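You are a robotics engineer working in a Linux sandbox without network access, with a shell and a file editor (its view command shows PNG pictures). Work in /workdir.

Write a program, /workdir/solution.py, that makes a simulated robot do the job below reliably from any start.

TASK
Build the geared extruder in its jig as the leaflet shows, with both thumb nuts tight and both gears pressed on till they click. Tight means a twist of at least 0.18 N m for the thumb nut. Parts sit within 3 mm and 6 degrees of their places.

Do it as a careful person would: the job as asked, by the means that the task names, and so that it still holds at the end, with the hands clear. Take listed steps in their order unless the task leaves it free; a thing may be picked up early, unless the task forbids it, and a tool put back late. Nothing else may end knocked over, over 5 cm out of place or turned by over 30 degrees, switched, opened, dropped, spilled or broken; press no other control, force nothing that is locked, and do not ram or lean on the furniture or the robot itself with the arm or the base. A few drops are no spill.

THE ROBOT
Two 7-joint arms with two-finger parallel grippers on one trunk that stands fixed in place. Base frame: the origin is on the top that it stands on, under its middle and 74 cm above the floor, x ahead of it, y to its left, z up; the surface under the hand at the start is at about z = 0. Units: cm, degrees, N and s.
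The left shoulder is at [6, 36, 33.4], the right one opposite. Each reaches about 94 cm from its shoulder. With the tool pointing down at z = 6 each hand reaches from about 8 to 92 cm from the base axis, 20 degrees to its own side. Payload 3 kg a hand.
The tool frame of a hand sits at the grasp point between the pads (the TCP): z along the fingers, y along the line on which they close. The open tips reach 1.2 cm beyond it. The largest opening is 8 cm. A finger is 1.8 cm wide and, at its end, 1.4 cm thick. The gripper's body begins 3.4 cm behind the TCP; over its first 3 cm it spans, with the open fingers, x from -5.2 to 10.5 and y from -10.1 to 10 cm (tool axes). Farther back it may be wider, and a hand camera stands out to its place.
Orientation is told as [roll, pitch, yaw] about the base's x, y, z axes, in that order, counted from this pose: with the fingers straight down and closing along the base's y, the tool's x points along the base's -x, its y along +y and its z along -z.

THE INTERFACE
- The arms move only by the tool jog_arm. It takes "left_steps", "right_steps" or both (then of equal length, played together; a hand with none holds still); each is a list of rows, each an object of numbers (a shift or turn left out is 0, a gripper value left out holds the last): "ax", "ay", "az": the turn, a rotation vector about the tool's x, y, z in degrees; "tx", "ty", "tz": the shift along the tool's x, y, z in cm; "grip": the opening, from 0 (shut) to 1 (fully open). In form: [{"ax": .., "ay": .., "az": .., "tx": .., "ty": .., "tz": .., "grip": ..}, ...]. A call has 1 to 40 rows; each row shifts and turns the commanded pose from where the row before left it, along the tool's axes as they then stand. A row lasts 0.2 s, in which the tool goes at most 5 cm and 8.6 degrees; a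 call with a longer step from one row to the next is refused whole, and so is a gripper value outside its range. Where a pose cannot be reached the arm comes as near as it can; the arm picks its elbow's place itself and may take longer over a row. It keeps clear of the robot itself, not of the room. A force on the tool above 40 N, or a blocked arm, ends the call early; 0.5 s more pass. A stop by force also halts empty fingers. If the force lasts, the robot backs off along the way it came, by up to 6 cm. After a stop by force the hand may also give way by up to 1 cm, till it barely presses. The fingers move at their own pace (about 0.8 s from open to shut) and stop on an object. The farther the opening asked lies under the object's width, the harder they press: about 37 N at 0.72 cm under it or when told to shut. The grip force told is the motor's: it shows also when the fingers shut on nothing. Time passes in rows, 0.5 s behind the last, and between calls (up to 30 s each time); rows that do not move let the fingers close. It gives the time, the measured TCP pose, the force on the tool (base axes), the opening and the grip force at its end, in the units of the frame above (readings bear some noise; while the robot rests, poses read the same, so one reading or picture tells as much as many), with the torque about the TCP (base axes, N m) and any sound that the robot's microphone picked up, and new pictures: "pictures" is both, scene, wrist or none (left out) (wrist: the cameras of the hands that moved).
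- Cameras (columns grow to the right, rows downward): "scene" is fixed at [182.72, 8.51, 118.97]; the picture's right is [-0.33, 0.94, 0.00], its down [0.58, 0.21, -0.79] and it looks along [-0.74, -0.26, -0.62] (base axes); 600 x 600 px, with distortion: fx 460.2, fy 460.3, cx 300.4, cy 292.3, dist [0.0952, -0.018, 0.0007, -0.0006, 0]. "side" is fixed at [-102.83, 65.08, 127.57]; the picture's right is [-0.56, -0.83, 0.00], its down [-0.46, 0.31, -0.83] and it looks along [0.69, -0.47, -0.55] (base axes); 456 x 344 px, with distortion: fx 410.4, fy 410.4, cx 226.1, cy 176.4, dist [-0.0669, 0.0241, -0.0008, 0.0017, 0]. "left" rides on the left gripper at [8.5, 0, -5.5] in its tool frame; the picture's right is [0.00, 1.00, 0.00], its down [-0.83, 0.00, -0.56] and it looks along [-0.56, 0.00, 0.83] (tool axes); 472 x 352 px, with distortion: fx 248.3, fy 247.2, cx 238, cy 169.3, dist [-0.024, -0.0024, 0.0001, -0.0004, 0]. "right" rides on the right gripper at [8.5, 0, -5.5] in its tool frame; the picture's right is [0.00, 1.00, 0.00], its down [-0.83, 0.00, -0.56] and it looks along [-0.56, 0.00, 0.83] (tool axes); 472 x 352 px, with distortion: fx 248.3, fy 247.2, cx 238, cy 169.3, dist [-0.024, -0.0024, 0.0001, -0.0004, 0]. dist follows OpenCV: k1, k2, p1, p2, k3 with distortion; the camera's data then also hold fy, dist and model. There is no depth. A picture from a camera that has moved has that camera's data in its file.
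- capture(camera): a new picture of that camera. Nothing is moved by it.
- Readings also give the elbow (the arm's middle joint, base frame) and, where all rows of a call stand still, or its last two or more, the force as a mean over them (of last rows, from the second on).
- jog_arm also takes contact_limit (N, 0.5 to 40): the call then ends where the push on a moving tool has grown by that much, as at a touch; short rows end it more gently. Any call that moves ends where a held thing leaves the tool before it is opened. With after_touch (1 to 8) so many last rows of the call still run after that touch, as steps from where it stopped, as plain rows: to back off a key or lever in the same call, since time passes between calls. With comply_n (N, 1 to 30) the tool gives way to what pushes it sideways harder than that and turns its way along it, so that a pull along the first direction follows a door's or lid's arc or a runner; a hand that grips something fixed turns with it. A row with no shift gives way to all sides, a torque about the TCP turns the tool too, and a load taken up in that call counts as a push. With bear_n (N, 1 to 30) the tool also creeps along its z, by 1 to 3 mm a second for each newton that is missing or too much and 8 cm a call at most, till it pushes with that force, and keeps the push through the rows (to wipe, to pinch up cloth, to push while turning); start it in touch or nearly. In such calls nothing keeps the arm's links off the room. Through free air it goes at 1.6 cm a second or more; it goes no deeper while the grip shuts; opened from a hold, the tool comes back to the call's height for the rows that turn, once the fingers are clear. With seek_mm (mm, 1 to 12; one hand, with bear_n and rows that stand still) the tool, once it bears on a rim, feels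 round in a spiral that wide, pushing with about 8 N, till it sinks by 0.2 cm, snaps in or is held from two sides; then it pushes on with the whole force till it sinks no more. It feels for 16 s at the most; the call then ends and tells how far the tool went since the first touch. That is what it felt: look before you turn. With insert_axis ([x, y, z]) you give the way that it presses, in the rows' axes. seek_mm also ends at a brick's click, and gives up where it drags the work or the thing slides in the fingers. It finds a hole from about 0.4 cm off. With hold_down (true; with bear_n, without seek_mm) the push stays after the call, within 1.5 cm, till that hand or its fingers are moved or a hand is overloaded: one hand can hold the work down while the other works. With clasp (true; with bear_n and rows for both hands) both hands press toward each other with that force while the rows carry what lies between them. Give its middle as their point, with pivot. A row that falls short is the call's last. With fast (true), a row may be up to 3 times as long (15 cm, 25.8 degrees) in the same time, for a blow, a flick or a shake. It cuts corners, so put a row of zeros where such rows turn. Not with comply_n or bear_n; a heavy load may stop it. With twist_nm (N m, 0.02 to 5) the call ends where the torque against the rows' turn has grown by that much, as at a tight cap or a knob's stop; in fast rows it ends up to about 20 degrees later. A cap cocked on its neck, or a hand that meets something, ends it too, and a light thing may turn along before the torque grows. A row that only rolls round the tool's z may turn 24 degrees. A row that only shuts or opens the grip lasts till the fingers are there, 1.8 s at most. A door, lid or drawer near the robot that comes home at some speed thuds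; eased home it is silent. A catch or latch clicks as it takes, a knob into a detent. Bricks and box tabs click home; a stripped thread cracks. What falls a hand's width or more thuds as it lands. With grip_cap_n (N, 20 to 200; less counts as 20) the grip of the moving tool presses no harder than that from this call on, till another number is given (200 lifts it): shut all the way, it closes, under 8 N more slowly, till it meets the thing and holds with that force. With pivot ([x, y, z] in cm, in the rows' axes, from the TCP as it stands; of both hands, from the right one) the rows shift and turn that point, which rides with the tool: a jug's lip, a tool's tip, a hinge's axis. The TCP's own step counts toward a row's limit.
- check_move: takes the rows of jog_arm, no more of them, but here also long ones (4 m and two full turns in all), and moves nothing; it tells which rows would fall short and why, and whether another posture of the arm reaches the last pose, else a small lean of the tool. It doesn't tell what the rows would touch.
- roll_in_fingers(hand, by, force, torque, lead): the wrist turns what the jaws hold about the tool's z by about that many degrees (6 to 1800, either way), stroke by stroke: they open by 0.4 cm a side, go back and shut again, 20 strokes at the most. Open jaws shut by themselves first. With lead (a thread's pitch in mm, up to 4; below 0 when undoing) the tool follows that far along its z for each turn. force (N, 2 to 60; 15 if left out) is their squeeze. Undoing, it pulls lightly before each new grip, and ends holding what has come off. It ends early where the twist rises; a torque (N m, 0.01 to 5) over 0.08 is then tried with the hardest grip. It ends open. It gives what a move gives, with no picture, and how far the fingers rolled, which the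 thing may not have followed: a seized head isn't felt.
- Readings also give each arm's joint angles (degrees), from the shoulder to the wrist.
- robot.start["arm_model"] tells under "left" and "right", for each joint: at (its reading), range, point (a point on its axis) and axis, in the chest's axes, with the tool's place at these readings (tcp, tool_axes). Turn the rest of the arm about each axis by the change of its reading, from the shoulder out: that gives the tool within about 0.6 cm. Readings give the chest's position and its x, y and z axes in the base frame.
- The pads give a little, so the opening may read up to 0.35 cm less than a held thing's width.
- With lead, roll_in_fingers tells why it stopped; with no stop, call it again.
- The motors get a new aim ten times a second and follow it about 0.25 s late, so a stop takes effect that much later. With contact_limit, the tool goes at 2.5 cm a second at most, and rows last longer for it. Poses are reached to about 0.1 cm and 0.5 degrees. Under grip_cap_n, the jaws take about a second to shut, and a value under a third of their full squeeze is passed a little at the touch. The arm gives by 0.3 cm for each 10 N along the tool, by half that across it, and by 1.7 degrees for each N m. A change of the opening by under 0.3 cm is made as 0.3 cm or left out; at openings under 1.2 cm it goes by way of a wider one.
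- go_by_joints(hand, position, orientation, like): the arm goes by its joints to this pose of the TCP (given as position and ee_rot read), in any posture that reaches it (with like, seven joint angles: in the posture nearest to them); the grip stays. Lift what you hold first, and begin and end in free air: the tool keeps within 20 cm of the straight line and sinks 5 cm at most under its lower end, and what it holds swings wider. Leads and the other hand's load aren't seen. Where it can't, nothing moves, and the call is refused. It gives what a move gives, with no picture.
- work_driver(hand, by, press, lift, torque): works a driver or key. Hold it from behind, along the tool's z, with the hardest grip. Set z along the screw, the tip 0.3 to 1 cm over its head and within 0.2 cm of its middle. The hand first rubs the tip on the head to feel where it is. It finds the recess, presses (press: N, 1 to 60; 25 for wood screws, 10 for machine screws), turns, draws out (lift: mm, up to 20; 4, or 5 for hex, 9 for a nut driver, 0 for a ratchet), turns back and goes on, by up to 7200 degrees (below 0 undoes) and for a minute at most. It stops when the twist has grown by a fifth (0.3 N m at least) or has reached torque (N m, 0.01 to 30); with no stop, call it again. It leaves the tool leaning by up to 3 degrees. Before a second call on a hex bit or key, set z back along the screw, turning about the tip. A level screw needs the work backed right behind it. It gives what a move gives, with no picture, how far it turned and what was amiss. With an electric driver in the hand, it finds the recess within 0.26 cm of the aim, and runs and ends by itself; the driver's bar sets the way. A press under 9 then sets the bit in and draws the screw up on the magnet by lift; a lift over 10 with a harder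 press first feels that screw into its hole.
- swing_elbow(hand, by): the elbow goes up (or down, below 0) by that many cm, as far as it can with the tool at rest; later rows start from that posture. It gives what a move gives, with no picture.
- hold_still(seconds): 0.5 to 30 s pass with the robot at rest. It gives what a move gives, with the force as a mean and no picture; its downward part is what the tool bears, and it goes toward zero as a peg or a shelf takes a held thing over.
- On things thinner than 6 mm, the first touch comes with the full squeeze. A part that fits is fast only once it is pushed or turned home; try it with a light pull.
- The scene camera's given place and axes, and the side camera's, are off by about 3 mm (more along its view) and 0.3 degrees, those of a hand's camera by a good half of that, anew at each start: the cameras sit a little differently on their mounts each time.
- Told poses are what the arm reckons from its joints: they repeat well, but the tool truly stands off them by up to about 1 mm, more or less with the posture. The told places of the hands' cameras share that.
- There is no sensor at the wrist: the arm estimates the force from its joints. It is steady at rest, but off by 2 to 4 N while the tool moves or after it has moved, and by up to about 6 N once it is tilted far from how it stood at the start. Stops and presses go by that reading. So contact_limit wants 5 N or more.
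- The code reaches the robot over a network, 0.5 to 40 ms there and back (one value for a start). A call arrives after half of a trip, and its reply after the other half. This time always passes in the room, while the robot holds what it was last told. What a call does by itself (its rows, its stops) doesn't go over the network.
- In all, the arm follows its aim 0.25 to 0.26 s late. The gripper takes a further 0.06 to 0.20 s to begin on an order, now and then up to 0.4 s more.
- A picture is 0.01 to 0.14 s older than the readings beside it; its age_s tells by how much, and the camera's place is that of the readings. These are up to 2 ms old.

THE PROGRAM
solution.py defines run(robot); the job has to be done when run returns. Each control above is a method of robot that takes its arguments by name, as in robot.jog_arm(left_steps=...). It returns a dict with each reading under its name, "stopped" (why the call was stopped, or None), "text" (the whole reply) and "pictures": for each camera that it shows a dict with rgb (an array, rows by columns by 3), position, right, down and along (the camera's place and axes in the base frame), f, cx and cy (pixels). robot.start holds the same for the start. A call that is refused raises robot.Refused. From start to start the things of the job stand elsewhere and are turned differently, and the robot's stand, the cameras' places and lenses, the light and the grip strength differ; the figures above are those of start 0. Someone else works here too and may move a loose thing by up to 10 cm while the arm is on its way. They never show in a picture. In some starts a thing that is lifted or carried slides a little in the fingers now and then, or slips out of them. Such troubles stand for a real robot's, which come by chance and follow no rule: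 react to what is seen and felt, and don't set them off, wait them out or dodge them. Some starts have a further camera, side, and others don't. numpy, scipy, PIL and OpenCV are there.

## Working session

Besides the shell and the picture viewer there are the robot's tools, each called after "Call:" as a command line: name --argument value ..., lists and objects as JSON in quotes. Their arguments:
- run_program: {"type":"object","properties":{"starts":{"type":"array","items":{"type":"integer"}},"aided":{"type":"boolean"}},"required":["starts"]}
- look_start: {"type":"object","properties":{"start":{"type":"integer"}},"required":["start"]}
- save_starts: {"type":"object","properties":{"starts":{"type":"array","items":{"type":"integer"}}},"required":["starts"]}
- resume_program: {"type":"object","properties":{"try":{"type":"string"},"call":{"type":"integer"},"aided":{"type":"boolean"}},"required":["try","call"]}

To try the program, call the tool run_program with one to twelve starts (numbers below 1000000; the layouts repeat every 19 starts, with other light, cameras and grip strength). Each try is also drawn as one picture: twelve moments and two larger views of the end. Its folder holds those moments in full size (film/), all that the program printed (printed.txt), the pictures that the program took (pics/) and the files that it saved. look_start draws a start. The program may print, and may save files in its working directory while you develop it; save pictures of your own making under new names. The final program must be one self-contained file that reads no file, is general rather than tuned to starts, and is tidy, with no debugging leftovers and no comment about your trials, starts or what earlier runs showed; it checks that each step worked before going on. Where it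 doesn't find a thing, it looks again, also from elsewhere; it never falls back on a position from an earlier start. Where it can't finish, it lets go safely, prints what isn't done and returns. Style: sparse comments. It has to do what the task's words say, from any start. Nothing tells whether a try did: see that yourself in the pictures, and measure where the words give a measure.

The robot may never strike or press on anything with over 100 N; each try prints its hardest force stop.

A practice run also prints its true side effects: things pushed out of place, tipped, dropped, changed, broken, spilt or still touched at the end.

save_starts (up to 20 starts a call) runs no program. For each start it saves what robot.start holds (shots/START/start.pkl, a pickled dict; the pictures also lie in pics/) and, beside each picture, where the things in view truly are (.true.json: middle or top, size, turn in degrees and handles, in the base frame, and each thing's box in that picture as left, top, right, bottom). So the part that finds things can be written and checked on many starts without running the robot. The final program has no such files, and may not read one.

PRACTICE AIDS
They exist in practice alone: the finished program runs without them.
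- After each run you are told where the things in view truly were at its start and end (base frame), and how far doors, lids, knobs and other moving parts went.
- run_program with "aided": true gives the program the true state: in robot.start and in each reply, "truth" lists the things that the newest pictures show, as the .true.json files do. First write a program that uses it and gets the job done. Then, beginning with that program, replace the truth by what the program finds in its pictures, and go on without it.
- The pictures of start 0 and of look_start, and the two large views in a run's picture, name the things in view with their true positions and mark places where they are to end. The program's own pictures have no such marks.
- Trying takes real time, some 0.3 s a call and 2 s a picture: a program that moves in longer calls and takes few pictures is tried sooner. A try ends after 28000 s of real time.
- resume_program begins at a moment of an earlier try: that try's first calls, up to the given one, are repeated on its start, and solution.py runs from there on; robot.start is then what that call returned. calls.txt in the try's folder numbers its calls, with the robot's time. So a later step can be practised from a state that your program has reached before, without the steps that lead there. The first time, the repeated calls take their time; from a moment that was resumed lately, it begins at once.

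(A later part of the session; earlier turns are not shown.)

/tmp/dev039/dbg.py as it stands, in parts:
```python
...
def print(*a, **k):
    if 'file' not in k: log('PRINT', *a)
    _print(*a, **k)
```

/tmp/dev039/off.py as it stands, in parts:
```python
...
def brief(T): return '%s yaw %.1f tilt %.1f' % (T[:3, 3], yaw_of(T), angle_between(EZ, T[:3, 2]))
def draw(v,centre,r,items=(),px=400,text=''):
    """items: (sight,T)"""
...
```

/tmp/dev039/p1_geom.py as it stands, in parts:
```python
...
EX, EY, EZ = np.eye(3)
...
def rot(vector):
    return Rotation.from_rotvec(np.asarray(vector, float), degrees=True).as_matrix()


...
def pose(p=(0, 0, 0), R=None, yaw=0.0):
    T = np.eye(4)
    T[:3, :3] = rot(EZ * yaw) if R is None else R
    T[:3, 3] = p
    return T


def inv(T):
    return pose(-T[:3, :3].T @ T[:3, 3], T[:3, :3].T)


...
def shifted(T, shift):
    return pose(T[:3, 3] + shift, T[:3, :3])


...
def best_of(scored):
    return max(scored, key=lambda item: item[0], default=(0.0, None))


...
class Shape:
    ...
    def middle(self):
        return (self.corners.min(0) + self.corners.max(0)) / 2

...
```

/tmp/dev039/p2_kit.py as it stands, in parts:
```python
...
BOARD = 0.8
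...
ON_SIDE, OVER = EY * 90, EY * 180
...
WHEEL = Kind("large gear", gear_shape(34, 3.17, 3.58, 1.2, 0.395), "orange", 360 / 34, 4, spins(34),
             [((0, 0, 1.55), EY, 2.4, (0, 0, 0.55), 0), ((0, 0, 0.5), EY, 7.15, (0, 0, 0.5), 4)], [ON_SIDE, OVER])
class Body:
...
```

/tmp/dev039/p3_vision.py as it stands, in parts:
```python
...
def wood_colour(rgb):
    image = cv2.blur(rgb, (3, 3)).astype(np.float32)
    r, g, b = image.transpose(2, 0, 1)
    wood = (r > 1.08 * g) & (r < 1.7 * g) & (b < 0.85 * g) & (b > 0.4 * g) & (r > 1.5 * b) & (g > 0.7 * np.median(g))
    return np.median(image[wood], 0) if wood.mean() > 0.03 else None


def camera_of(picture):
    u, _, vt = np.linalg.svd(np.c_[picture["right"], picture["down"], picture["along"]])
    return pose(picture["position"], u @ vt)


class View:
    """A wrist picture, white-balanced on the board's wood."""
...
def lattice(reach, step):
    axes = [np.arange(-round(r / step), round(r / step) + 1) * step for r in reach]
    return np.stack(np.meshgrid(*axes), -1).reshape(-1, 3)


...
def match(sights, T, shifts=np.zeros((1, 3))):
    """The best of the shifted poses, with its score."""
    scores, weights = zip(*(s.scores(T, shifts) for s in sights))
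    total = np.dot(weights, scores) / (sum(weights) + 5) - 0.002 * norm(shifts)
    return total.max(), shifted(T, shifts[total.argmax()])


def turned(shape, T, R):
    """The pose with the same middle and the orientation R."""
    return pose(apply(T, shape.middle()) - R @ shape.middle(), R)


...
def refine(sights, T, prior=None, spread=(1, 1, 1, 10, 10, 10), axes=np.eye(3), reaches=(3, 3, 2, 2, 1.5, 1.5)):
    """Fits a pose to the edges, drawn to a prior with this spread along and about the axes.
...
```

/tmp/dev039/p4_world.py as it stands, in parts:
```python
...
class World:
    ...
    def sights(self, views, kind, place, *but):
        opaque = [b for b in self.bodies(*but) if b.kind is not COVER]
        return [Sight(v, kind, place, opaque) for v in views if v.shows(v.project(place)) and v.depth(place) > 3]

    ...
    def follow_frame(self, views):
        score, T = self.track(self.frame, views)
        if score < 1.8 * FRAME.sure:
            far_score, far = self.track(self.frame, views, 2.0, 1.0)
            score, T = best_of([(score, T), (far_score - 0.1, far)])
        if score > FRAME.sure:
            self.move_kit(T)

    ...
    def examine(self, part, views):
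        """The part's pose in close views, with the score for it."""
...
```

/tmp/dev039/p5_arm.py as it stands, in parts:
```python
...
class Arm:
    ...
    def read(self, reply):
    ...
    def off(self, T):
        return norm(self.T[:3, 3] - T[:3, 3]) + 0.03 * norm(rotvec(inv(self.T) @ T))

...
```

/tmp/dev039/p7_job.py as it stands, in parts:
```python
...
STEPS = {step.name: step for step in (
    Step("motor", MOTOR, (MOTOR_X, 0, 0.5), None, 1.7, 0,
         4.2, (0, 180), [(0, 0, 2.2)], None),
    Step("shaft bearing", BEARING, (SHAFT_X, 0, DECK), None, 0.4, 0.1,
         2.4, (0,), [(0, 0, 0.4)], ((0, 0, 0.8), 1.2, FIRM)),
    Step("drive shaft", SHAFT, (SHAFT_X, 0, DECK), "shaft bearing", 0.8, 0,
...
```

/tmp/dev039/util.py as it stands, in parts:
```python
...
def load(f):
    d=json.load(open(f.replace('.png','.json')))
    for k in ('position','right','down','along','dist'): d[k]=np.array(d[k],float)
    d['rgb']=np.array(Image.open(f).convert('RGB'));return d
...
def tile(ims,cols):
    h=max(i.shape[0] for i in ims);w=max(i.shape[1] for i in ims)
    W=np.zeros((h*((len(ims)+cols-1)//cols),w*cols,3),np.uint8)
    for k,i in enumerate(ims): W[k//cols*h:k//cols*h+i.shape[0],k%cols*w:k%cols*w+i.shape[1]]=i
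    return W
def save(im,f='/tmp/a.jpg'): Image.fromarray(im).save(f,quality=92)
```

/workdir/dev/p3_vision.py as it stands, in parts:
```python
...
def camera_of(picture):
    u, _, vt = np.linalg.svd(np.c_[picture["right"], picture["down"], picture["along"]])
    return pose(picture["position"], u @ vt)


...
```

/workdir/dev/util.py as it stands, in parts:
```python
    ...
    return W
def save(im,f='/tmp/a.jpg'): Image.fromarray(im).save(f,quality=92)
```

View /workdir/runs/039_start120/film.png

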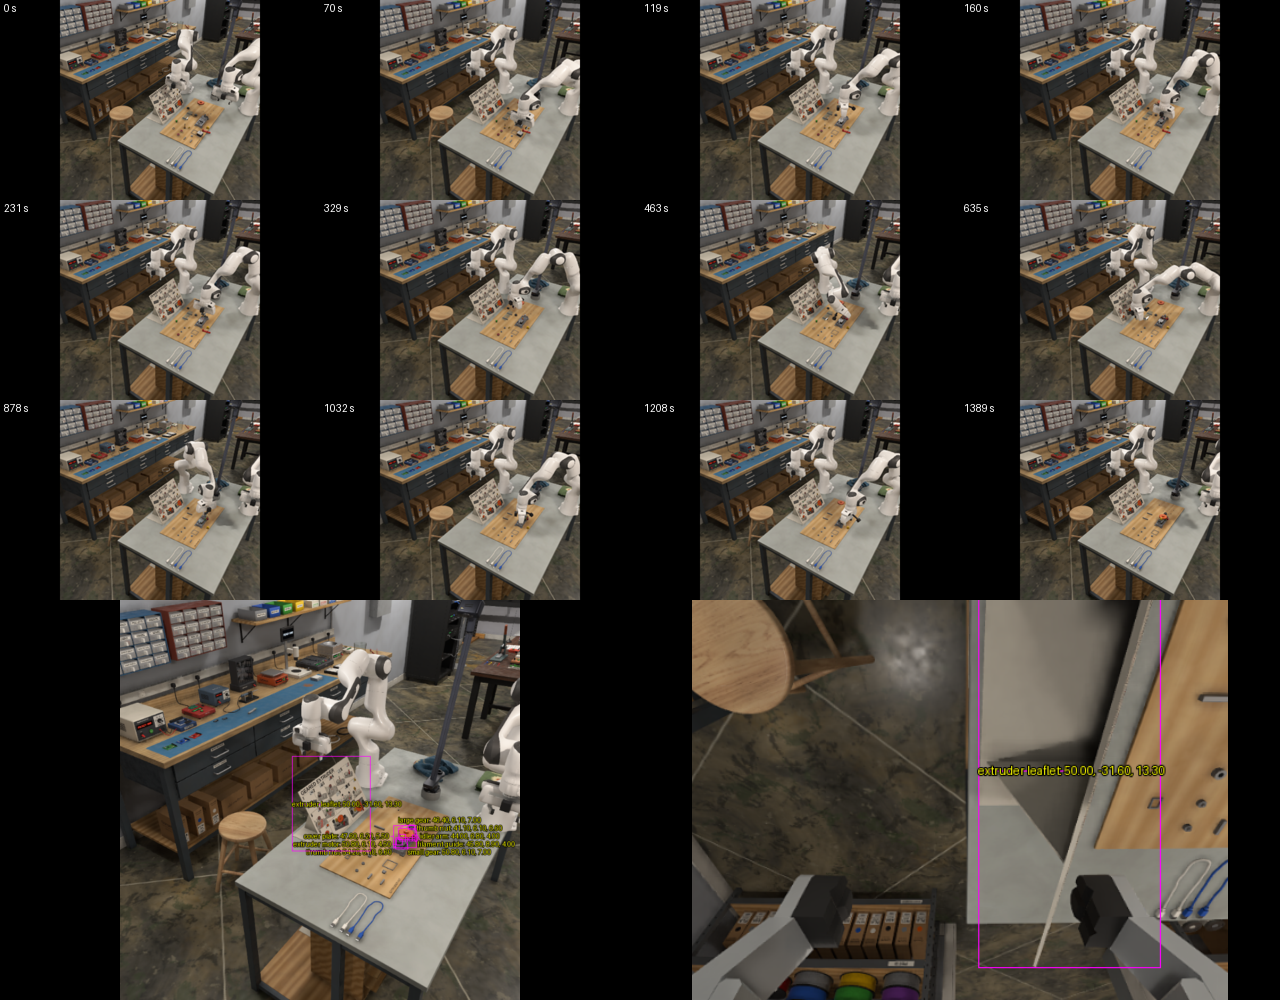

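```bash
cd /workdir; ls runs/039_start120 runs/039_start120/film; ls runs/039_start120/pics | grep png | tail -12; head -5 runs/039_start119/calls.txt | cut -c1-300; grep -c . runs/039_start119/calls.txt; grep -n "right_steps\|'right'\|\"right\"" runs/039_start119/calls.txt | cut -c1-60 | awk -F: '{print $1}' | tr '\n' ' '
```

```text
runs/039_start120:
calls.txt
film
film.png
pics
printed.txt
solution.py

runs/039_start120/film:
00_0s.png
01_70s.png
02_119s.png
03_160s.png
04_231s.png
05_329s.png
06_463s.png
07_635s.png
08_878s.png
09_1032s.png
10_1208s.png
11_1389s.png
554_left.png
556_left.png
558_left.png
560_left.png
566_left.png
568_left.png
575_left.png
577_left.png
589_left.png
591_left.png
593_left.png
595_left.png
1 0.8 s jog_arm
2 1.9 s jog_arm
3 5.2 s jog_arm
4 8.0 s jog_arm
5 8.7 s jog_arm
734
```

```bash
cd /workdir && cat > dev/kitviews.py <<'E'
"""kitviews.py run_start... : last views of the kit (two before the gears go on, two at the end) -> /tmp/a.jpg"""
import sys,glob,json,numpy as np,cv2
from PIL import Image
rows=[]
for r in sys.argv[1:]:
    fs=sorted([f for f in glob.glob(f'/workdir/runs/{r}/pics/*.png') if '/000_' not in f],key=lambda f:int(f.split('/')[-1].split('_')[0]))
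    out=[]
    for f in fs:
        j=json.load(open(f[:-3]+'json'));d=np.array([46.5,6,4.5])-j['position'];z=d@j['along']
        if not 8<z<22: continue
        u,v=238+248*(d@j['right'])/z,169+248*(d@j['down'])/z
        if abs(u-238)<60 and abs(v-169)<60: out.append((f,u,v,z))
    row=[]
    for f,u,v,z in [out[i] for i in (-10,-9,-2,-1)]:
        k=z/14*2.0;M=np.array([[k,0,160-k*u],[0,k,160-k*v]])
        im=cv2.warpAffine(np.array(Image.open(f).convert('RGB')),M,(320,320),flags=cv2.INTER_CUBIC)
        cv2.putText(im,r[9:]+' '+f.split('/')[-1][:-4],(3,14),0,.5,(255,255,255),1);row.append(im)
    rows.append(np.hstack(row))
Image.fromarray(np.vstack(rows)).save('/tmp/a.jpg',quality=88)
E
python3 dev/kitviews.py 039_start112 039_start113 039_start119 039_start120
```

```text
(no output)
```

View /tmp/a.jpg

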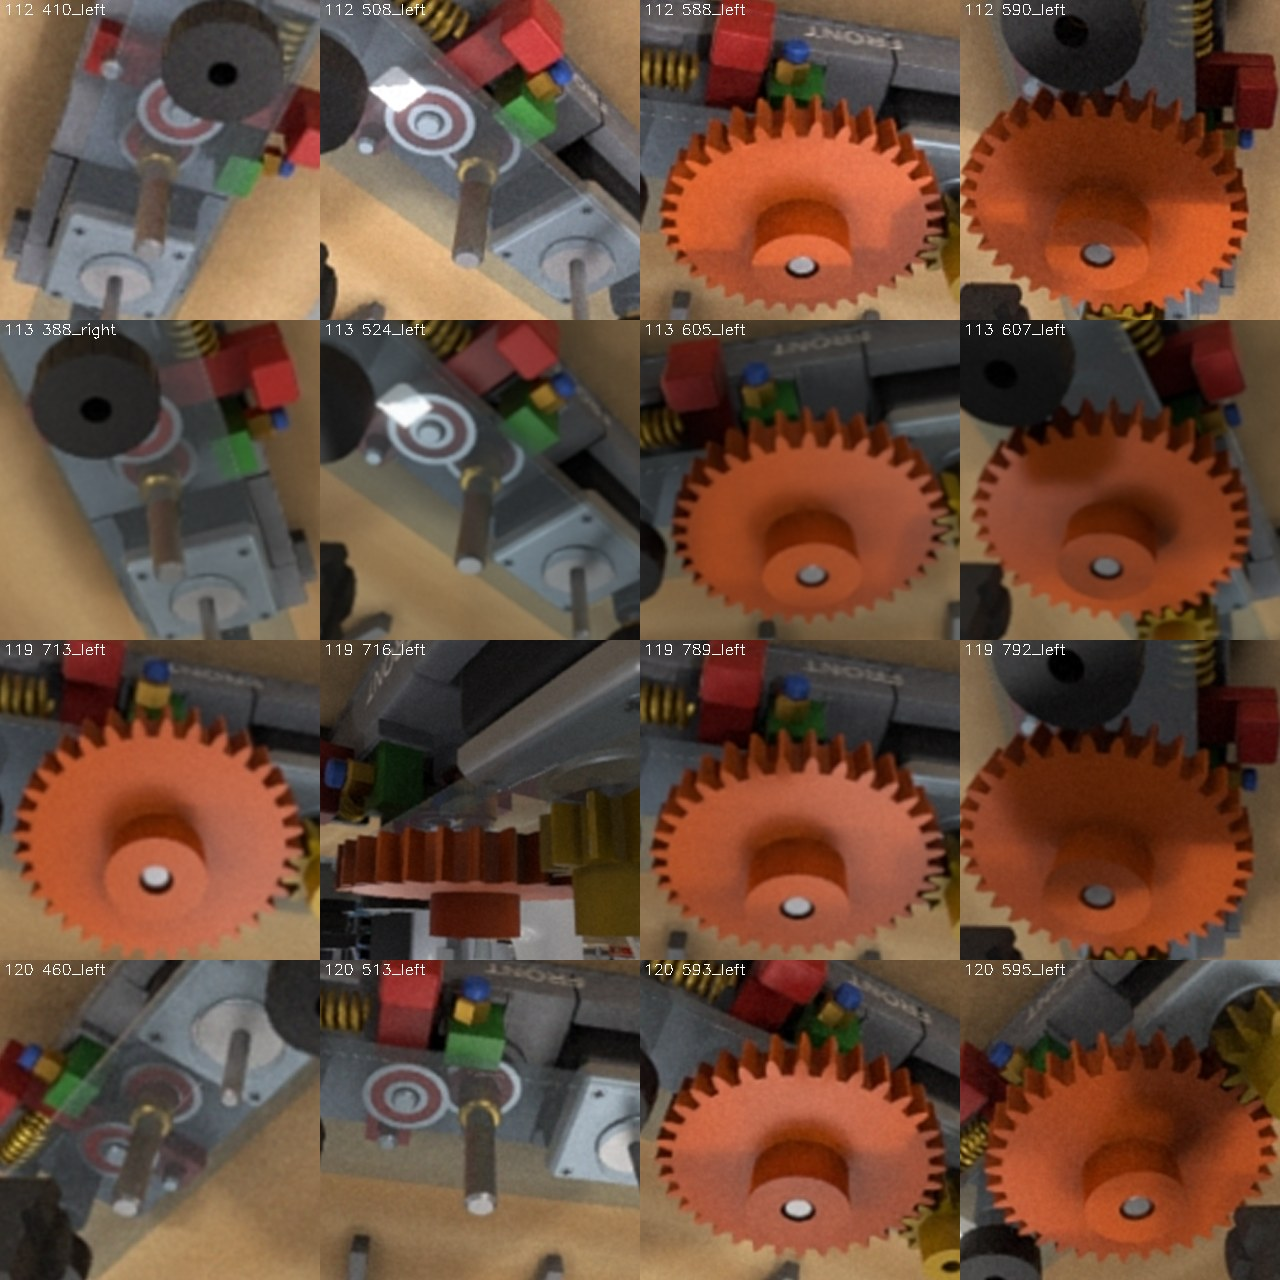

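```bash
cd /workdir && python3 - <<'E'
import glob,json,numpy as np,cv2
from PIL import Image
fs=sorted([f for f in glob.glob('runs/039_start119/pics/*.png') if '/000_' not in f],key=lambda f:int(f.split('/')[-1].split('_')[0]))
sel=[f for f in fs if int(f.split('/')[-1].split('_')[0])>=690]
ims=[]
for f in sel:
    j=json.load(open(f[:-3]+'json'));print(f.split('/')[-1],np.round(j['position'],1),np.round(j['along'],2))
    im=cv2.resize(np.array(Image.open(f).convert('RGB')),(283,211),interpolation=cv2.INTER_AREA);cv2.putText(im,f.split('/')[-1][:-4],(3,14),0,.5,(255,255,255),1);ims.append(im)
while len(ims)%5: ims.append(0*ims[0])
Image.fromarray(np.vstack([np.hstack(ims[i:i+5]) for i in range(0,len(ims),5)])).save('/tmp/a.jpg',quality=88)
print([f.split('/')[-1][:-10] for f in fs if 'right' in f])
E
```

```text
691_left.png [27.1  7.6 14.9] [-0.28 -0.48 -0.83]
693_left.png [16.   5.6 14.8] [ 0.43 -0.37 -0.83]
695_left.png [25.6  8.  11.4] [-0.19 -0.53 -0.83]
701_left.png [25.7  8.  11.5] [-0.19 -0.53 -0.82]
703_left.png [37.8  6.2 17.6] [ 0.56 -0.   -0.83]
711_left.png [37.5  6.2 20. ] [ 0.57 -0.01 -0.82]
713_left.png [44.8 14.7 20.1] [ 0.1  -0.55 -0.83]
716_left.png [55.  11.7  8. ] [-0.82 -0.54 -0.19]
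722_left.png [55.2 11.8  8.2] [-0.83 -0.53 -0.18]
725_left.png [34.1 -7.3 16.5] [-0.16 -0.09 -0.98]
732_left.png [26.  -6.9 17.3] [ 0.56 -0.   -0.83]
734_left.png [33.4  1.8 17.3] [ 0.1  -0.55 -0.83]
736_left.png [45.7 -1.  11.5] [-0.8  -0.41 -0.43]
742_left.png [45.7 -0.7  8.8] [-0.8  -0.42 -0.43]
744_left.png [22.1 -1.2 15.3] [ 0.22  0.37 -0.9 ]
753_left.png [24.2  8.6 14.8] [-0.1  -0.55 -0.83]
755_left.png [31.7 -0.  14.8] [-0.56 -0.   -0.83]
757_left.png [25.4  8.1 11.3] [-0.17 -0.54 -0.83]
763_left.png [25.4  8.1 11.6] [-0.17 -0.53 -0.83]
765_left.png [37.8  6.4 17.7] [ 0.56 -0.01 -0.83]
772_left.png [37.8  6.2 20.1] [ 0.56 -0.   -0.83]
774_left.png [44.9 14.8 20.1] [ 0.1  -0.56 -0.83]
785_left.png [37.6  6.2 20.2] [ 0.56 -0.   -0.83]
787_left.png [44.9 14.8 20.3] [ 0.1  -0.55 -0.83]
789_left.png [44.6 16.8 16. ] [ 0.1  -0.55 -0.83]
792_left.png [37.9  8.9 16.1] [ 0.56 -0.01 -0.83]
['296', '298', '300', '302', '305', '307', '309', '315', '322', '324', '326', '332', '334', '343', '345', '357', '359', '361', '363', '457', '459', '461', '467', '469', '479', '481', '530', '532']
```

View /tmp/a.jpg

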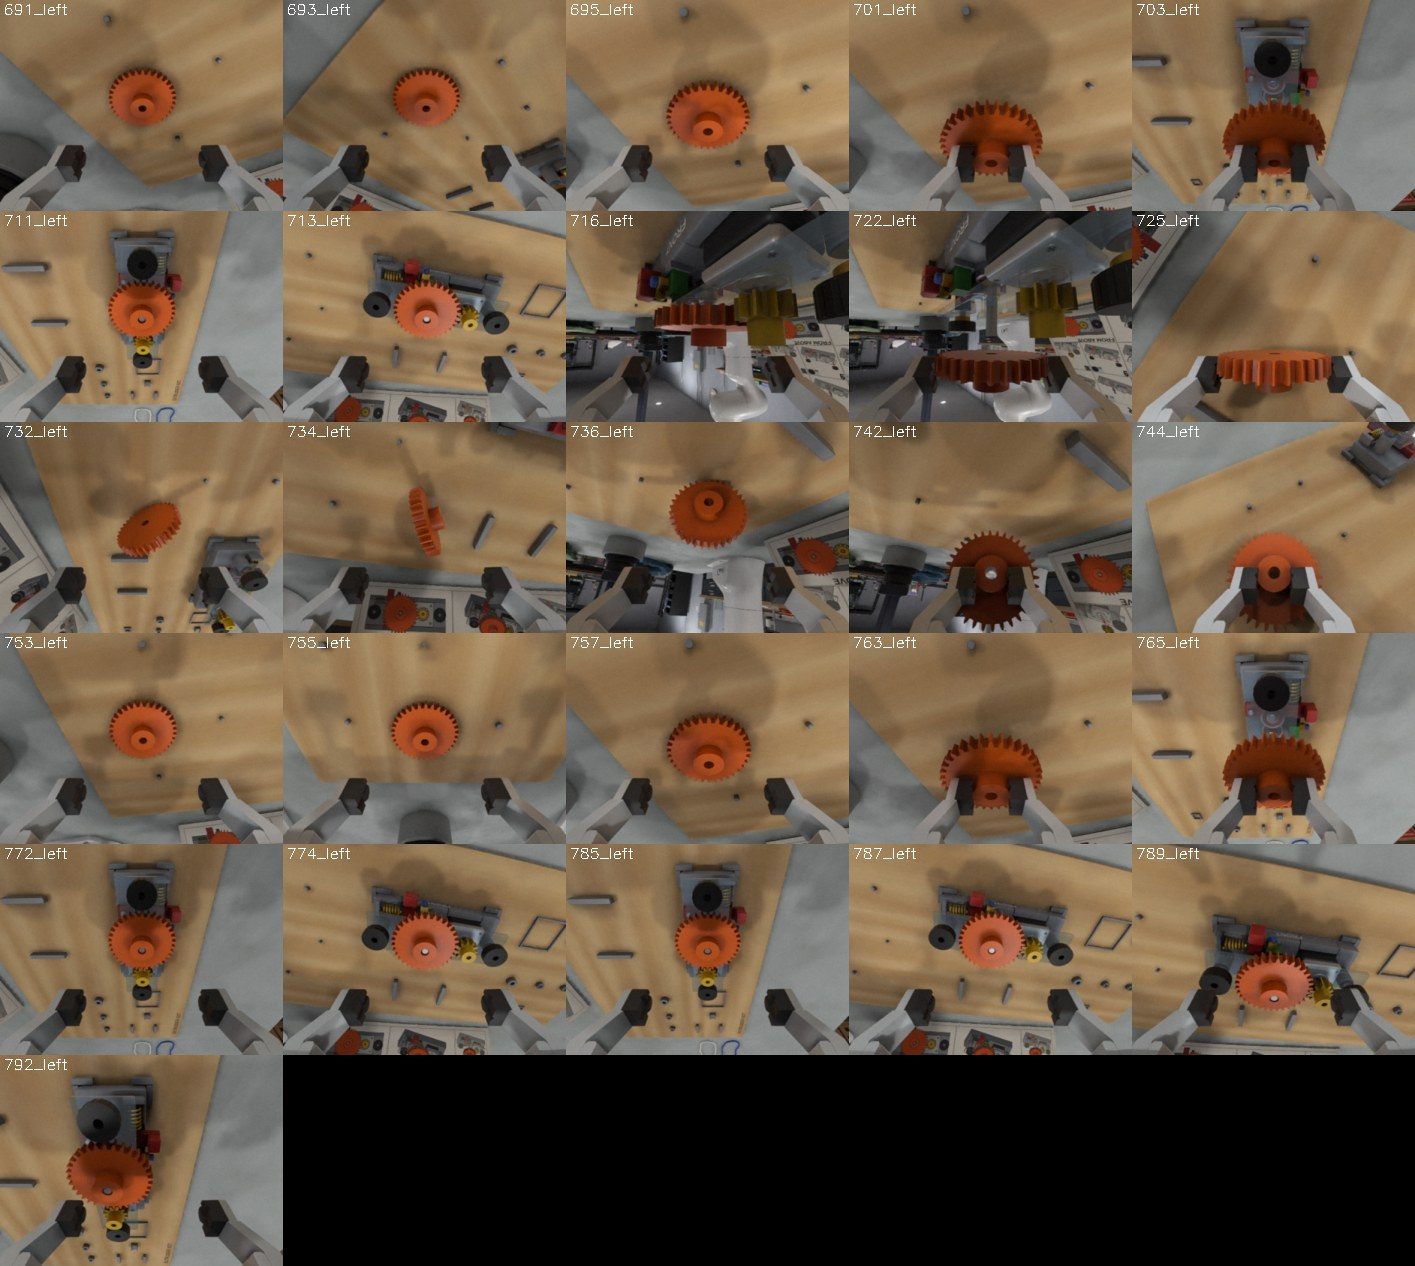

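```bash
cd /workdir && cat dev/p3_vision.py; cat dev/util.py | head -30
```

```text
# ---------------------------------------------------------------- vision

WOOD = np.array([190.0, 150.0, 97.0], np.float32)
BINS = 8


def ramp(x, zero, one):
    return np.clip((x - zero) / (one - zero), 0, 1)


def wood_colour(rgb):
    image = cv2.blur(rgb, (3, 3)).astype(np.float32)
    r, g, b = image.transpose(2, 0, 1)
    wood = (r > 1.08 * g) & (r < 1.7 * g) & (b < 0.85 * g) & (b > 0.4 * g) & (r > 1.5 * b) & (g > 0.7 * np.median(g))
    return np.median(image[wood], 0) if wood.mean() > 0.03 else None


def camera_of(picture):
    u, _, vt = np.linalg.svd(np.c_[picture["right"], picture["down"], picture["along"]])
    return pose(picture["position"], u @ vt)


class View:
    """A wrist picture, white-balanced on the board's wood."""

    def __init__(self, picture, tool, gap, mount, wood):
        self.T = tool @ mount
        self.tool, self.fingers = tool, Body(None, tool, finger_shape(gap))
        self.focal = np.array([picture["f"], picture.get("fy", picture["f"])])
        self.centre = np.array([picture["cx"], picture["cy"]]) - 0.5
        self.lens = np.asarray(picture.get("dist", np.zeros(5)), float)
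        self.image = cv2.GaussianBlur(picture["rgb"].astype(np.float32) * (WOOD / wood), (0, 0), 0.65)
        self.size = np.array(self.image.shape[1::-1])
        gx, gy = (cv2.Scharr(self.image, -1, *d) / 16 for d in ((1, 0), (0, 1)))
        self.noise = float(np.median(norm(gx)))
        slopes = np.array([norm(gx * x + gy * y) for x, y in circle(1, 2 * BINS)[:BINS].tolist()])
        excess = (slopes - np.roll(slopes, BINS // 2, 0) - self.noise).clip(0)
        self.edges = excess / (excess + 10)

    def _distort(self, xy):
        k1, k2, p1, p2, k3 = self.lens
        x, y = xy[..., 0], xy[..., 1]
        r = x * x + y * y
        g = 1 + r * (k1 + r * (k2 + r * k3))
        return np.stack([x * g + 2 * p1 * x * y + p2 * (r + 2 * x * x), y * g + p1 * (r + 2 * y * y) + 2 * p2 * x * y], -1)

    def project(self, points):
        c = (points - self.T[:3, 3]) @ self.T[:3, :3]
        return self._distort((c[..., :2] / c[..., 2:].clip(0.5)).clip(-1.8, 1.8)) * self.focal + self.centre

    def depth(self, points):
        return (points - self.T[:3, 3]) @ self.T[:3, 2]

    def rays(self, pixels):
        seen = xy = (pixels - self.centre) / self.focal
        for _ in range(3):
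            xy = xy + seen - self._distort(xy)
        return xy @ self.T[:3, :2].T + self.T[:3, 2]

    def on_level(self, pixel, z):
        ray = self.rays(pixel)
        return self.T[:3, 3] + ray * (z - self.T[2, 3]) / min(ray[2], -0.05)

    def shows(self, pixels, margin=4):
        return ((pixels >= margin) & (pixels < self.size - 1 - margin)).all(-1)

    def at(self, image, pixels):
        x, y = np.moveaxis(np.rint(pixels).astype(int).clip(0, self.size - 1), -1, 0)
        return image[y, x]

    def tint(self, colour):
        """How much each pixel has the colour, from 0 to 1."""
        r, g, b = self.image.transpose(2, 0, 1) + 4
        warm, blue = r / g, b / g
        if colour == "red":
            return ramp(warm, 1.35, 1.65) * ramp(blue, 0.6, 0.72)
        if colour == "orange":
            return ramp(warm, 1.45, 1.75) * ramp(blue, 0.9, 0.78)
        if colour.startswith("green"):
            return ramp(warm, 0.98, 0.82) * (ramp(blue, 1.05, 0.9) + ramp(blue, 1.2, 1.4) * colour.endswith("blue"))
        if colour == "black":
            return ramp(r, 135, 100) * np.maximum(ramp(blue, 0.66, 0.78), ramp(r, 70, 50)) * ramp(blue, 1.5, 1.3)
        if colour == "grey":
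            return ramp(blue, 0.69, 0.76) * ramp(warm, 1.23, 1.16)
        if colour == "clear":
            film = ramp(blue, 0.66, 0.7) * ramp(blue, 0.88, 0.82) * ramp(warm, 1.26, 1.21)
            return cv2.morphologyEx(cv2.blur(film, (3, 3)), cv2.MORPH_OPEN, disc(5))
        yellow = ramp(blue, 0.58, 0.46) * ramp(warm, 0.9, 1.05) * ramp(warm, 1.95, 1.7)
        return cv2.morphologyEx(yellow, cv2.MORPH_CLOSE, disc(3)) if colour == "coil" else yellow

    def depth_map(self, bodies, box=None):
        """The depth at which the fingers or the bodies block each pixel."""
        box = np.array([[0, 0], self.size]) if box is None else box
        nearest = np.full(self.size[::-1], 1e3, np.float32)
        for body in [self.fingers, *bodies]:
            eye = apply(inv(body.T), self.T[:3, 3])
            for solid in body.shape.solids:
                corners = apply(body.T, solid[2])
                pixels = self.project(corners) if self.depth(corners).min() > 0.5 else box
                x0, y0 = np.maximum(pixels.min(0) - 3, box[0]).astype(int)
                x1, y1 = np.minimum(pixels.max(0) + 4, box[1]).astype(int)
                if x0 < x1 and y0 < y1:
                    rays = self.rays(np.stack(np.meshgrid(np.arange(x0, x1), np.arange(y0, y1)), -1))
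                    hit = body.shape.cast(eye, rays @ body.T[:3, :3], solid)[..., 0]
                    nearest[y0:y1, x0:x1] = np.minimum(nearest[y0:y1, x0:x1], hit)
        return cv2.erode(nearest, disc(2))

    def blobs(self, colour, z, least, most, known=()):
        """Where patches of the colour, of an area in this range, lie at height z."""
        mask = (self.tint(colour) > 0.5) & (cv2.erode(self.depth_map(known), disc(4)) > 999)
        found = []
        for darker in (np.inf, 80, 55) if colour == "black" else (np.inf,):
            patches = (mask & (self.image[..., 0] < darker)).astype(np.uint8)
            _, _, stats, centres = cv2.connectedComponentsWithStats(patches)
            for count, centre in zip(stats[1:, 4], centres[1:]):
                if count >= 12 and self.shows(centre, 5):
                    p = self.on_level(centre, z)
                    if least < count * (self.depth(p) / self.focal[0]) ** 2 < most:
                        found.append(p)
        return found

    def nearest_edges(self, image, pixels, normals, reach):
        """The offset to the likeliest edge along each normal, and the trust in it."""
        steps = np.arange(-reach - 1, reach + 1.01, 0.5)
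        profile = 0
        for side in (-1, 0, 1):
            grid = (pixels + side * normals[:, ::-1] * [1, -1])[:, None] + steps[:, None] * normals[:, None]
            profile = profile + np.atleast_3d(cv2.remap(image, grid.astype(np.float32), None, cv2.INTER_CUBIC)) / 3
        slope = norm(profile[:, 2:] - profile[:, :-2])
        steps, inner = steps[2:-2], slope[:, 1:-1]
        peak = (inner >= slope[:, 2:]) & (inner > slope[:, :-2])
        best = (peak * inner / (inner + 30) * np.exp(-0.5 * (steps / (0.7 * reach)) ** 2)).argmax(1)
        rows = np.arange(len(best))
        before, top, after = (slope[rows, best + i] for i in range(3))
        offset = steps[best] + 0.25 * ((before - after) / np.minimum(before - 2 * top + after, -1e-6)).clip(-1, 1)
        return offset, peak[rows, best] * ramp(top, 1.5 * self.noise + 1, 1.5 * self.noise + 9)


def disc(radius):
    return cv2.getStructuringElement(cv2.MORPH_ELLIPSE, (2 * radius + 1,) * 2)


def lattice(reach, step):
    axes = [np.arange(-round(r / step), round(r / step) + 1) * step for r in reach]
    return np.stack(np.meshgrid(*axes), -1).reshape(-1, 3)


def thinned(array, most):
    return array[::len(array) // most + 1]


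class Sight:
    """One kind of part near one place in one view, behind whatever else is known to be there."""

    def __init__(self, view, kind, place, others, slack=2.0):
        self.view, self.kind, self.shape = view, kind, kind.shape
        radius = 1.5 * (kind.shape.radius() + slack) * view.focal[0] / max(view.depth(place), 3)
        box = (view.project(place) + [[-radius], [radius]]).clip(0, view.size)
        self.blocked = view.depth_map(others, box)
        self.tint = view.tint(kind.colour) if any(kind.shape.tinted) else None

    def _clear(self, pixels, depth):
        return self.view.shows(pixels) & (0.98 * depth < self.view.at(self.blocked, pixels))

    def edges(self, T, most=2000):
        """The edge points in sight, their pixels and their normals in the picture."""
        eye = apply(inv(T), self.view.T[:3, 3])
        points, tangents = (thinned(a, most) for a in self.shape.edges_from(eye))
        world = apply(T, points)
        pixels = self.view.project(world)
        along = self.view.project(apply(T, points + 0.01 * tangents)) - pixels
        normals = unit(along)[:, ::-1] * [1, -1]
        seen = self._clear(pixels, self.view.depth(world)) & ~self.shape.hides(points, eye)
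        if self.kind.colour == "coil":
            rays = self.view.rays(np.stack([pixels + normals, pixels - normals])) @ T[:3, :3]
            seen &= np.isinf(self.shape.cast(eye, rays).min(-1)).any(0)
        return world[seen], pixels[seen], normals[seen]

    def share(self, T):
        """How much of the part is in the picture and not behind other things."""
        points = apply(T, thinned(self.shape.wire, 60))
        return self._clear(self.view.project(points), self.view.depth(points) - 0.5).mean()

    def _patches(self, T):
        """Pixels that should have the part's colour, and pixels round it that should not."""
        corners = self.view.project(apply(T, self.shape.corners))
        step = max(1.0, np.sqrt(np.prod(np.ptp(corners, axis=0) + 1)) / 22)
        low, high = corners.min(0) - 2 * step, corners.max(0) + 3 * step
        pixels = np.stack(np.meshgrid(*(np.arange(a, b, step) for a, b in zip(low, high))), -1)
        hits = self.shape.cast(apply(inv(T), self.view.T[:3, 3]), self.view.rays(pixels) @ T[:3, :3])
        depth = hits.min(-1)
        solid = np.isfinite(depth)
        inside = solid & np.array(self.shape.tinted)[hits.argmin(-1)]
        around = (cv2.dilate(inside.astype(np.uint8), disc(2)) > 0) & ~inside
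        clear = self._clear(pixels, np.where(solid, depth, self.view.depth(apply(T, self.shape.corners)).min()))
        return pixels[inside & clear], pixels[around & clear]

    def scores(self, T, shifts=np.zeros((1, 3))):
        """How well the picture bears out the pose under each shift (0 to 1), and the weight of that."""
        view = self.view
        _, pixels, normals = self.edges(T, 300)
        if len(pixels) < 12:
            return np.zeros(len(shifts)), 0.0
        middle = apply(T, self.shape.middle())
        moves = np.rint(view.project(middle + shifts) - view.project(middle))
        _, first, back = np.unique(moves @ [1, 4096], return_index=True, return_inverse=True)
        moves = moves[first][:, None]
        bins = np.rint(np.arctan2(normals[:, 1], normals[:, 0]) * BINS / np.pi).astype(int) % BINS
        x, y = np.moveaxis(np.rint(pixels + moves).astype(int).clip(0, view.size - 1), -1, 0)
        score = view.edges[bins, y, x].mean(1)
        if self.tint is not None:
            inside, around = self._patches(T)
            if min(len(inside), len(around)) > 3:
                means = [view.at(self.tint, thinned(p, 120) + moves).mean(1) for p in (inside, around)]
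                share = 0.45 * min(1.0, len(inside) / 60)
                score = (1 - share) * score + share * (means[0] - means[1])
        return score[back], len(pixels)


def match(sights, T, shifts=np.zeros((1, 3))):
    """The best of the shifted poses, with its score."""
    scores, weights = zip(*(s.scores(T, shifts) for s in sights))
    total = np.dot(weights, scores) / (sum(weights) + 5) - 0.002 * norm(shifts)
    return total.max(), shifted(T, shifts[total.argmax()])


def turned(shape, T, R):
    """The pose with the same middle and the orientation R."""
    return pose(apply(T, shape.middle()) - R @ shape.middle(), R)


def climb(sights, T, axes, free, turns=(16, 8, 4)):
    """Improves a pose by turns about the axes and by shifts along the free directions."""
    shape = sights[0].shape
    for turn in turns:
        step = 0.04 + 0.008 * turn
        shifts = lattice([4 * step * (i < len(free)) for i in range(3)], step)[:, :len(free)] @ np.array(free)
        for _ in range(5):
            options = [np.eye(3)] + [rot(axis * turn * side) for axis in axes for side in (1, -1)]
            results = [match(sights, turned(shape, T, R @ T[:3, :3]), shifts) for R in options]
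            best = int(np.argmax([r[0] - 0.003 * (i > 0) for i, r in enumerate(results)]))
            score, T = results[best]
            if best == 0:
                break
    return score, T


def edge_equations(sight, T, reach):
    """Offsets of the picture's edges from the model's, their weights and their change with a shift of each point."""
    view = sight.view
    world, pixels, normals = sight.edges(T)
    if len(world) < 8:
        return np.zeros((0, 3)), np.zeros(0), np.zeros(0), np.zeros((0, 3))
    image = cv2.GaussianBlur(sight.tint, (0, 0), 1) * 100 if sight.kind.colour == "coil" else view.image
    offset, trust = view.nearest_edges(image, pixels, normals, reach)
    slope = np.stack([np.sum((view.project(world + 1e-3 * e) - pixels) * normals, 1) for e in np.eye(3)], 1) / 1e-3
    return world, offset, trust / (1 + (offset / (0.4 * reach)) ** 2) ** 2, slope


def refine(sights, T, prior=None, spread=(1, 1, 1, 10, 10, 10), axes=np.eye(3), reaches=(3, 3, 2, 2, 1.5, 1.5)):
    """Fits a pose to the edges, drawn to a prior with this spread along and about the axes.

    The arm's small errors are allowed for in all views but the last, which the result agrees with."""
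    shape = sights[0].shape
    prior = T if prior is None else prior
    drift = np.zeros((len(sights), 3))
    stiffness = 1 / np.r_[spread, np.full(drift.size - 3, 0.03), np.full(3, 0.003)] ** 2
    for reach in reaches:
        middle = apply(T, shape.middle())
        away = np.r_[(middle - apply(prior, shape.middle())) @ axes, rotvec(T @ inv(prior)) @ axes, drift.ravel()]
        H, b = np.diag(stiffness), -stiffness * away
        for i, sight in enumerate(sights):
            world, offset, weight, slope = edge_equations(sight, shifted(T, drift[i]), reach)
            J = np.zeros((len(world), len(b)))
            J[:, :6] = np.c_[slope @ axes, np.radians(np.cross(world - middle, slope)) @ axes]
            J[:, 6 + 3 * i:9 + 3 * i] = slope
            H += J.T @ (J * weight[:, None])
            b += J.T @ (weight * offset)
        step = np.linalg.solve(H, b)
        T = shifted(turned(shape, T, rot(axes @ step[3:6]) @ T[:3, :3]), axes @ step[:3])
        drift += step[6:].reshape(-1, 3)
    return T


def calibrate(views, T, mount):
    """Fits the camera's place on the hand together with the frame's pose, from views all round it."""
    sights = [Sight(view, FRAME, T[:3, 3], []) for view in views]
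    stiffness = 1 / np.r_[[1, 1, 0.01, 0.01, 0.01, 5], [0.3] * 3, [0.3] * 3, [0.02] * 3 * len(views)] ** 2
    offsets = [match([sight], T, lattice((1.5, 1.5, 0), 0.06))[1][:3, 3] - T[:3, 3] for sight in sights]
    total = np.r_[np.zeros(12), np.ravel(offsets)]
    for reach in (4, 4, 3, 3, 2, 2, 1.5, 1.5):
        total[:6] = 0, 0, T[2, 3] - BOARD, *rotvec(swing(EZ, T[:3, 2]))
        H, b = np.diag(stiffness), -stiffness * total
        for i, sight in enumerate(sights):
            camera = sight.view.T = sight.view.tool @ mount
            own = slice(12 + 3 * i, 15 + 3 * i)
            world, offset, weight, slope = edge_equations(sight, shifted(T, total[own]), reach)
            J = np.zeros((len(world), len(b)))
            J[:, :6] = np.c_[slope, np.radians(np.cross(world - T[:3, 3], slope))]
            J[:, 6:9] = -slope @ camera[:3, :3]
            J[:, 9:12] = -np.radians(np.cross(world - camera[:3, 3], slope)) @ camera[:3, :3]
            J[:, own] = slope
            H += J.T @ (J * weight[:, None])
            b += J.T @ (weight * offset)
        step = np.linalg.solve(H, b)
        total += step
        T = pose(T[:3, 3] + step[:3], rot(step[3:6]) @ T[:3, :3])
        mount = mount @ pose(step[6:9], rot(step[9:12]))
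    return T, mount


import numpy as np, cv2, json
from PIL import Image
def load(f):
    d=json.load(open(f.replace('.png','.json')))
    for k in ('position','right','down','along','dist'): d[k]=np.array(d[k],float)
    d['rgb']=np.array(Image.open(f).convert('RGB'));return d
def proj(d,P):
    P=np.asarray(P,float);M=np.array([d['right'],d['down'],d['along']])
    c=(P-d['position'])@M.T;x=c[...,0]/c[...,2];y=c[...,1]/c[...,2];r=x*x+y*y
    k1,k2,p1,p2,k3=d['dist'];g=1+k1*r+k2*r*r
    return np.stack([d['f']*(x*g+2*p1*x*y+p2*(r+2*x*x))+d['cx'],d['fy']*(y*g+p1*(r+2*y*y)+2*p2*x*y)+d['cy']],-1)
def ortho(d,o,u,v,ur,vr,s=60,grid=True,gain=1.3):
    U,V=np.meshgrid(np.arange(ur[0],ur[1],1/s),np.arange(vr[1],vr[0],-1/s))
    P=np.array(o)+U[...,None]*np.array(u)+V[...,None]*np.array(v)
    m=proj(d,P).astype(np.float32)
    im=cv2.remap(d['rgb'],m[...,0],m[...,1],cv2.INTER_CUBIC)
    im=np.clip(im*gain,0,255).astype(np.uint8)
    if grid:
        for a in range(int(np.ceil(ur[0])),int(ur[1])+1):
            for b in range(int(np.ceil(vr[0])),int(vr[1])+1):
                cv2.drawMarker(im,(int(round((a-ur[0])*s)),int(round((vr[1]-b)*s))),(0,255,255),cv2.MARKER_CROSS,7,1)
            cv2.putText(im,str(a),(int((a-ur[0])*s)-5,12),0,.45,(255,255,255),1)
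        for b in range(int(np.ceil(vr[0])),int(vr[1])+1): cv2.putText(im,str(b),(2,int((vr[1]-b)*s)+4),0,.45,(255,255,255),1)
    return im
def tile(ims,cols):
    h=max(i.shape[0] for i in ims);w=max(i.shape[1] for i in ims)
    W=np.zeros((h*((len(ims)+cols-1)//cols),w*cols,3),np.uint8)
    for k,i in enumerate(ims): W[k//cols*h:k//cols*h+i.shape[0],k%cols*w:k%cols*w+i.shape[1]]=i
    return W
def save(im,f='/tmp/a.jpg'): Image.fromarray(im).save(f,quality=92)
```

```bash
cd /workdir && cat > /tmp/v.py <<'E'
exec(open('/workdir/dev/off.py').read())
import json
st=pickle.load(open('/workdir/shots/0/start.pkl','rb'))
class R: start=st
mount=Arm(R,'left').mount
def view(n):
    d=load(f'/workdir/runs/039_start119/pics/{n}_left.png');C=camera_of(d)
    return View(d,C@inv(mount),8.0,mount,wood_colour(d['rgb']))
for pair in ((711,713),(772,774),(785,787)):
    vs=[view(n) for n in pair]
    w=World(pose((47.75,6.0,BOARD)))
    w.follow_frame(vs)
    F=w.frame.T
    for s in STEPS.values():
        p=Body(s.kind,F@pose(s.seat));w.parts.append(p)
        if s.kind is not WHEEL: p.seat=pose(s.seat)
    p.T=shifted(p.T,EZ*0.2)
    sg=w.sights(vs,WHEEL,p.middle(),p)
    for dx in (0,0.05,-0.05):
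      for yaw in (0,2.6,5.3,8):
        q=p.T;p.T=shifted(q@pose(yaw=yaw),EX*dx);sc,T=w.examine(p,vs);p.T=q
        print(pair,dx,yaw,'%.3f'%sc,brief(T))
    fl=turned(WHEEL.shape,T,rot(OVER)@T[:3,:3]);fl=shifted(fl,-EZ*1.1)
    best=best_of(match(sg,fl@pose(yaw=a),lattice((.3,.3,.2),.05)) for a in np.arange(0,10.6,1.3));T2=refine(sg,best[1]);print('flipped',match(sg,T2)[0],brief(T2))
    if pair[0]==711: save(tile([draw(v,p.middle(),90,[(s,X)],px=450) for X in (T,T2) for v,s in zip(vs,sg)],2))
E
python3 /tmp/v.py
```

```text
(711, 713) 0 0 0.684 [46.43  6.03  7.29] yaw 57.9 tilt 180.0
(711, 713) 0 2.6 0.684 [46.43  6.03  7.29] yaw 57.9 tilt 180.0
(711, 713) 0 5.3 0.684 [46.43  6.03  7.29] yaw 57.9 tilt 180.0
(711, 713) 0 8 0.684 [46.43  6.03  7.29] yaw 57.9 tilt 180.0
(711, 713) 0.05 0 0.683 [46.43  6.03  7.29] yaw 163.4 tilt 180.0
(711, 713) 0.05 2.6 0.683 [46.43  6.03  7.29] yaw 163.4 tilt 180.0
(711, 713) 0.05 5.3 0.683 [46.43  6.03  7.29] yaw 163.4 tilt 180.0
(711, 713) 0.05 8 0.683 [46.43  6.03  7.29] yaw 163.4 tilt 180.0
(711, 713) -0.05 0 0.684 [46.43  6.03  7.29] yaw -122.4 tilt 180.0
(711, 713) -0.05 2.6 0.684 [46.43  6.03  7.29] yaw -122.4 tilt 180.0
(711, 713) -0.05 5.3 0.684 [46.43  6.03  7.29] yaw -122.4 tilt 180.0
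(711, 713) -0.05 8 0.684 [46.43  6.03  7.29] yaw -122.4 tilt 180.0
flipped 0.25642645490818283 [46.64  5.69  4.34] yaw -68.6 tilt 2.2
(772, 774) 0 0 0.721 [46.35  6.1   7.31] yaw 24.2 tilt 180.0
(772, 774) 0 2.6 0.721 [46.35  6.1   7.31] yaw 24.2 tilt 180.0
(772, 774) 0 5.3 0.721 [46.35  6.1   7.31] yaw 24.2 tilt 180.0
(772, 774) 0 8 0.721 [46.35  6.1   7.31] yaw 24.2 tilt 180.0
(772, 774) 0.05 0 0.721 [46.35  6.1   7.31] yaw 23.7 tilt 180.0
(772, 774) 0.05 2.6 0.721 [46.35  6.1   7.31] yaw 23.7 tilt 180.0
(772, 774) 0.05 5.3 0.721 [46.35  6.1   7.31] yaw 23.7 tilt 180.0
(772, 774) 0.05 8 0.721 [46.35  6.1   7.31] yaw 23.7 tilt 180.0
(772, 774) -0.05 0 0.721 [46.35  6.1   7.31] yaw -92.6 tilt 180.0
(772, 774) -0.05 2.6 0.721 [46.35  6.1   7.31] yaw -92.6 tilt 180.0
(772, 774) -0.05 5.3 0.721 [46.35  6.1   7.31] yaw -92.6 tilt 180.0
(772, 774) -0.05 8 0.721 [46.35  6.1   7.31] yaw -92.6 tilt 180.0
flipped 0.24899530630047903 [46.65  6.02  4.23] yaw -36.6 tilt 1.4
(785, 787) 0 0 0.715 [46.44  6.09  6.17] yaw -0.6 tilt 0.0
(785, 787) 0 2.6 0.715 [46.44  6.09  6.17] yaw -0.6 tilt 0.0
(785, 787) 0 5.3 0.715 [46.44  6.09  6.17] yaw -0.6 tilt 0.0
(785, 787) 0 8 0.715 [46.44  6.09  6.17] yaw -0.6 tilt 0.0
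(785, 787) 0.05 0 0.716 [46.44  6.09  6.17] yaw -11.2 tilt 0.0
(785, 787) 0.05 2.6 0.716 [46.44  6.09  6.17] yaw -11.2 tilt 0.0
(785, 787) 0.05 5.3 0.716 [46.44  6.09  6.17] yaw -11.2 tilt 0.0
(785, 787) 0.05 8 0.716 [46.44  6.09  6.17] yaw -11.2 tilt 0.0
(785, 787) -0.05 0 0.715 [46.44  6.09  6.17] yaw -0.6 tilt 0.0
(785, 787) -0.05 2.6 0.715 [46.44  6.09  6.17] yaw -0.6 tilt 0.0
(785, 787) -0.05 5.3 0.717 [46.44  6.09  6.17] yaw 41.7 tilt 0.0
(785, 787) -0.05 8 0.715 [46.44  6.09  6.17] yaw -0.6 tilt 0.0
flipped 0.7180058415545973 [46.44  6.09  7.18] yaw 126.0 tilt 180.0
```

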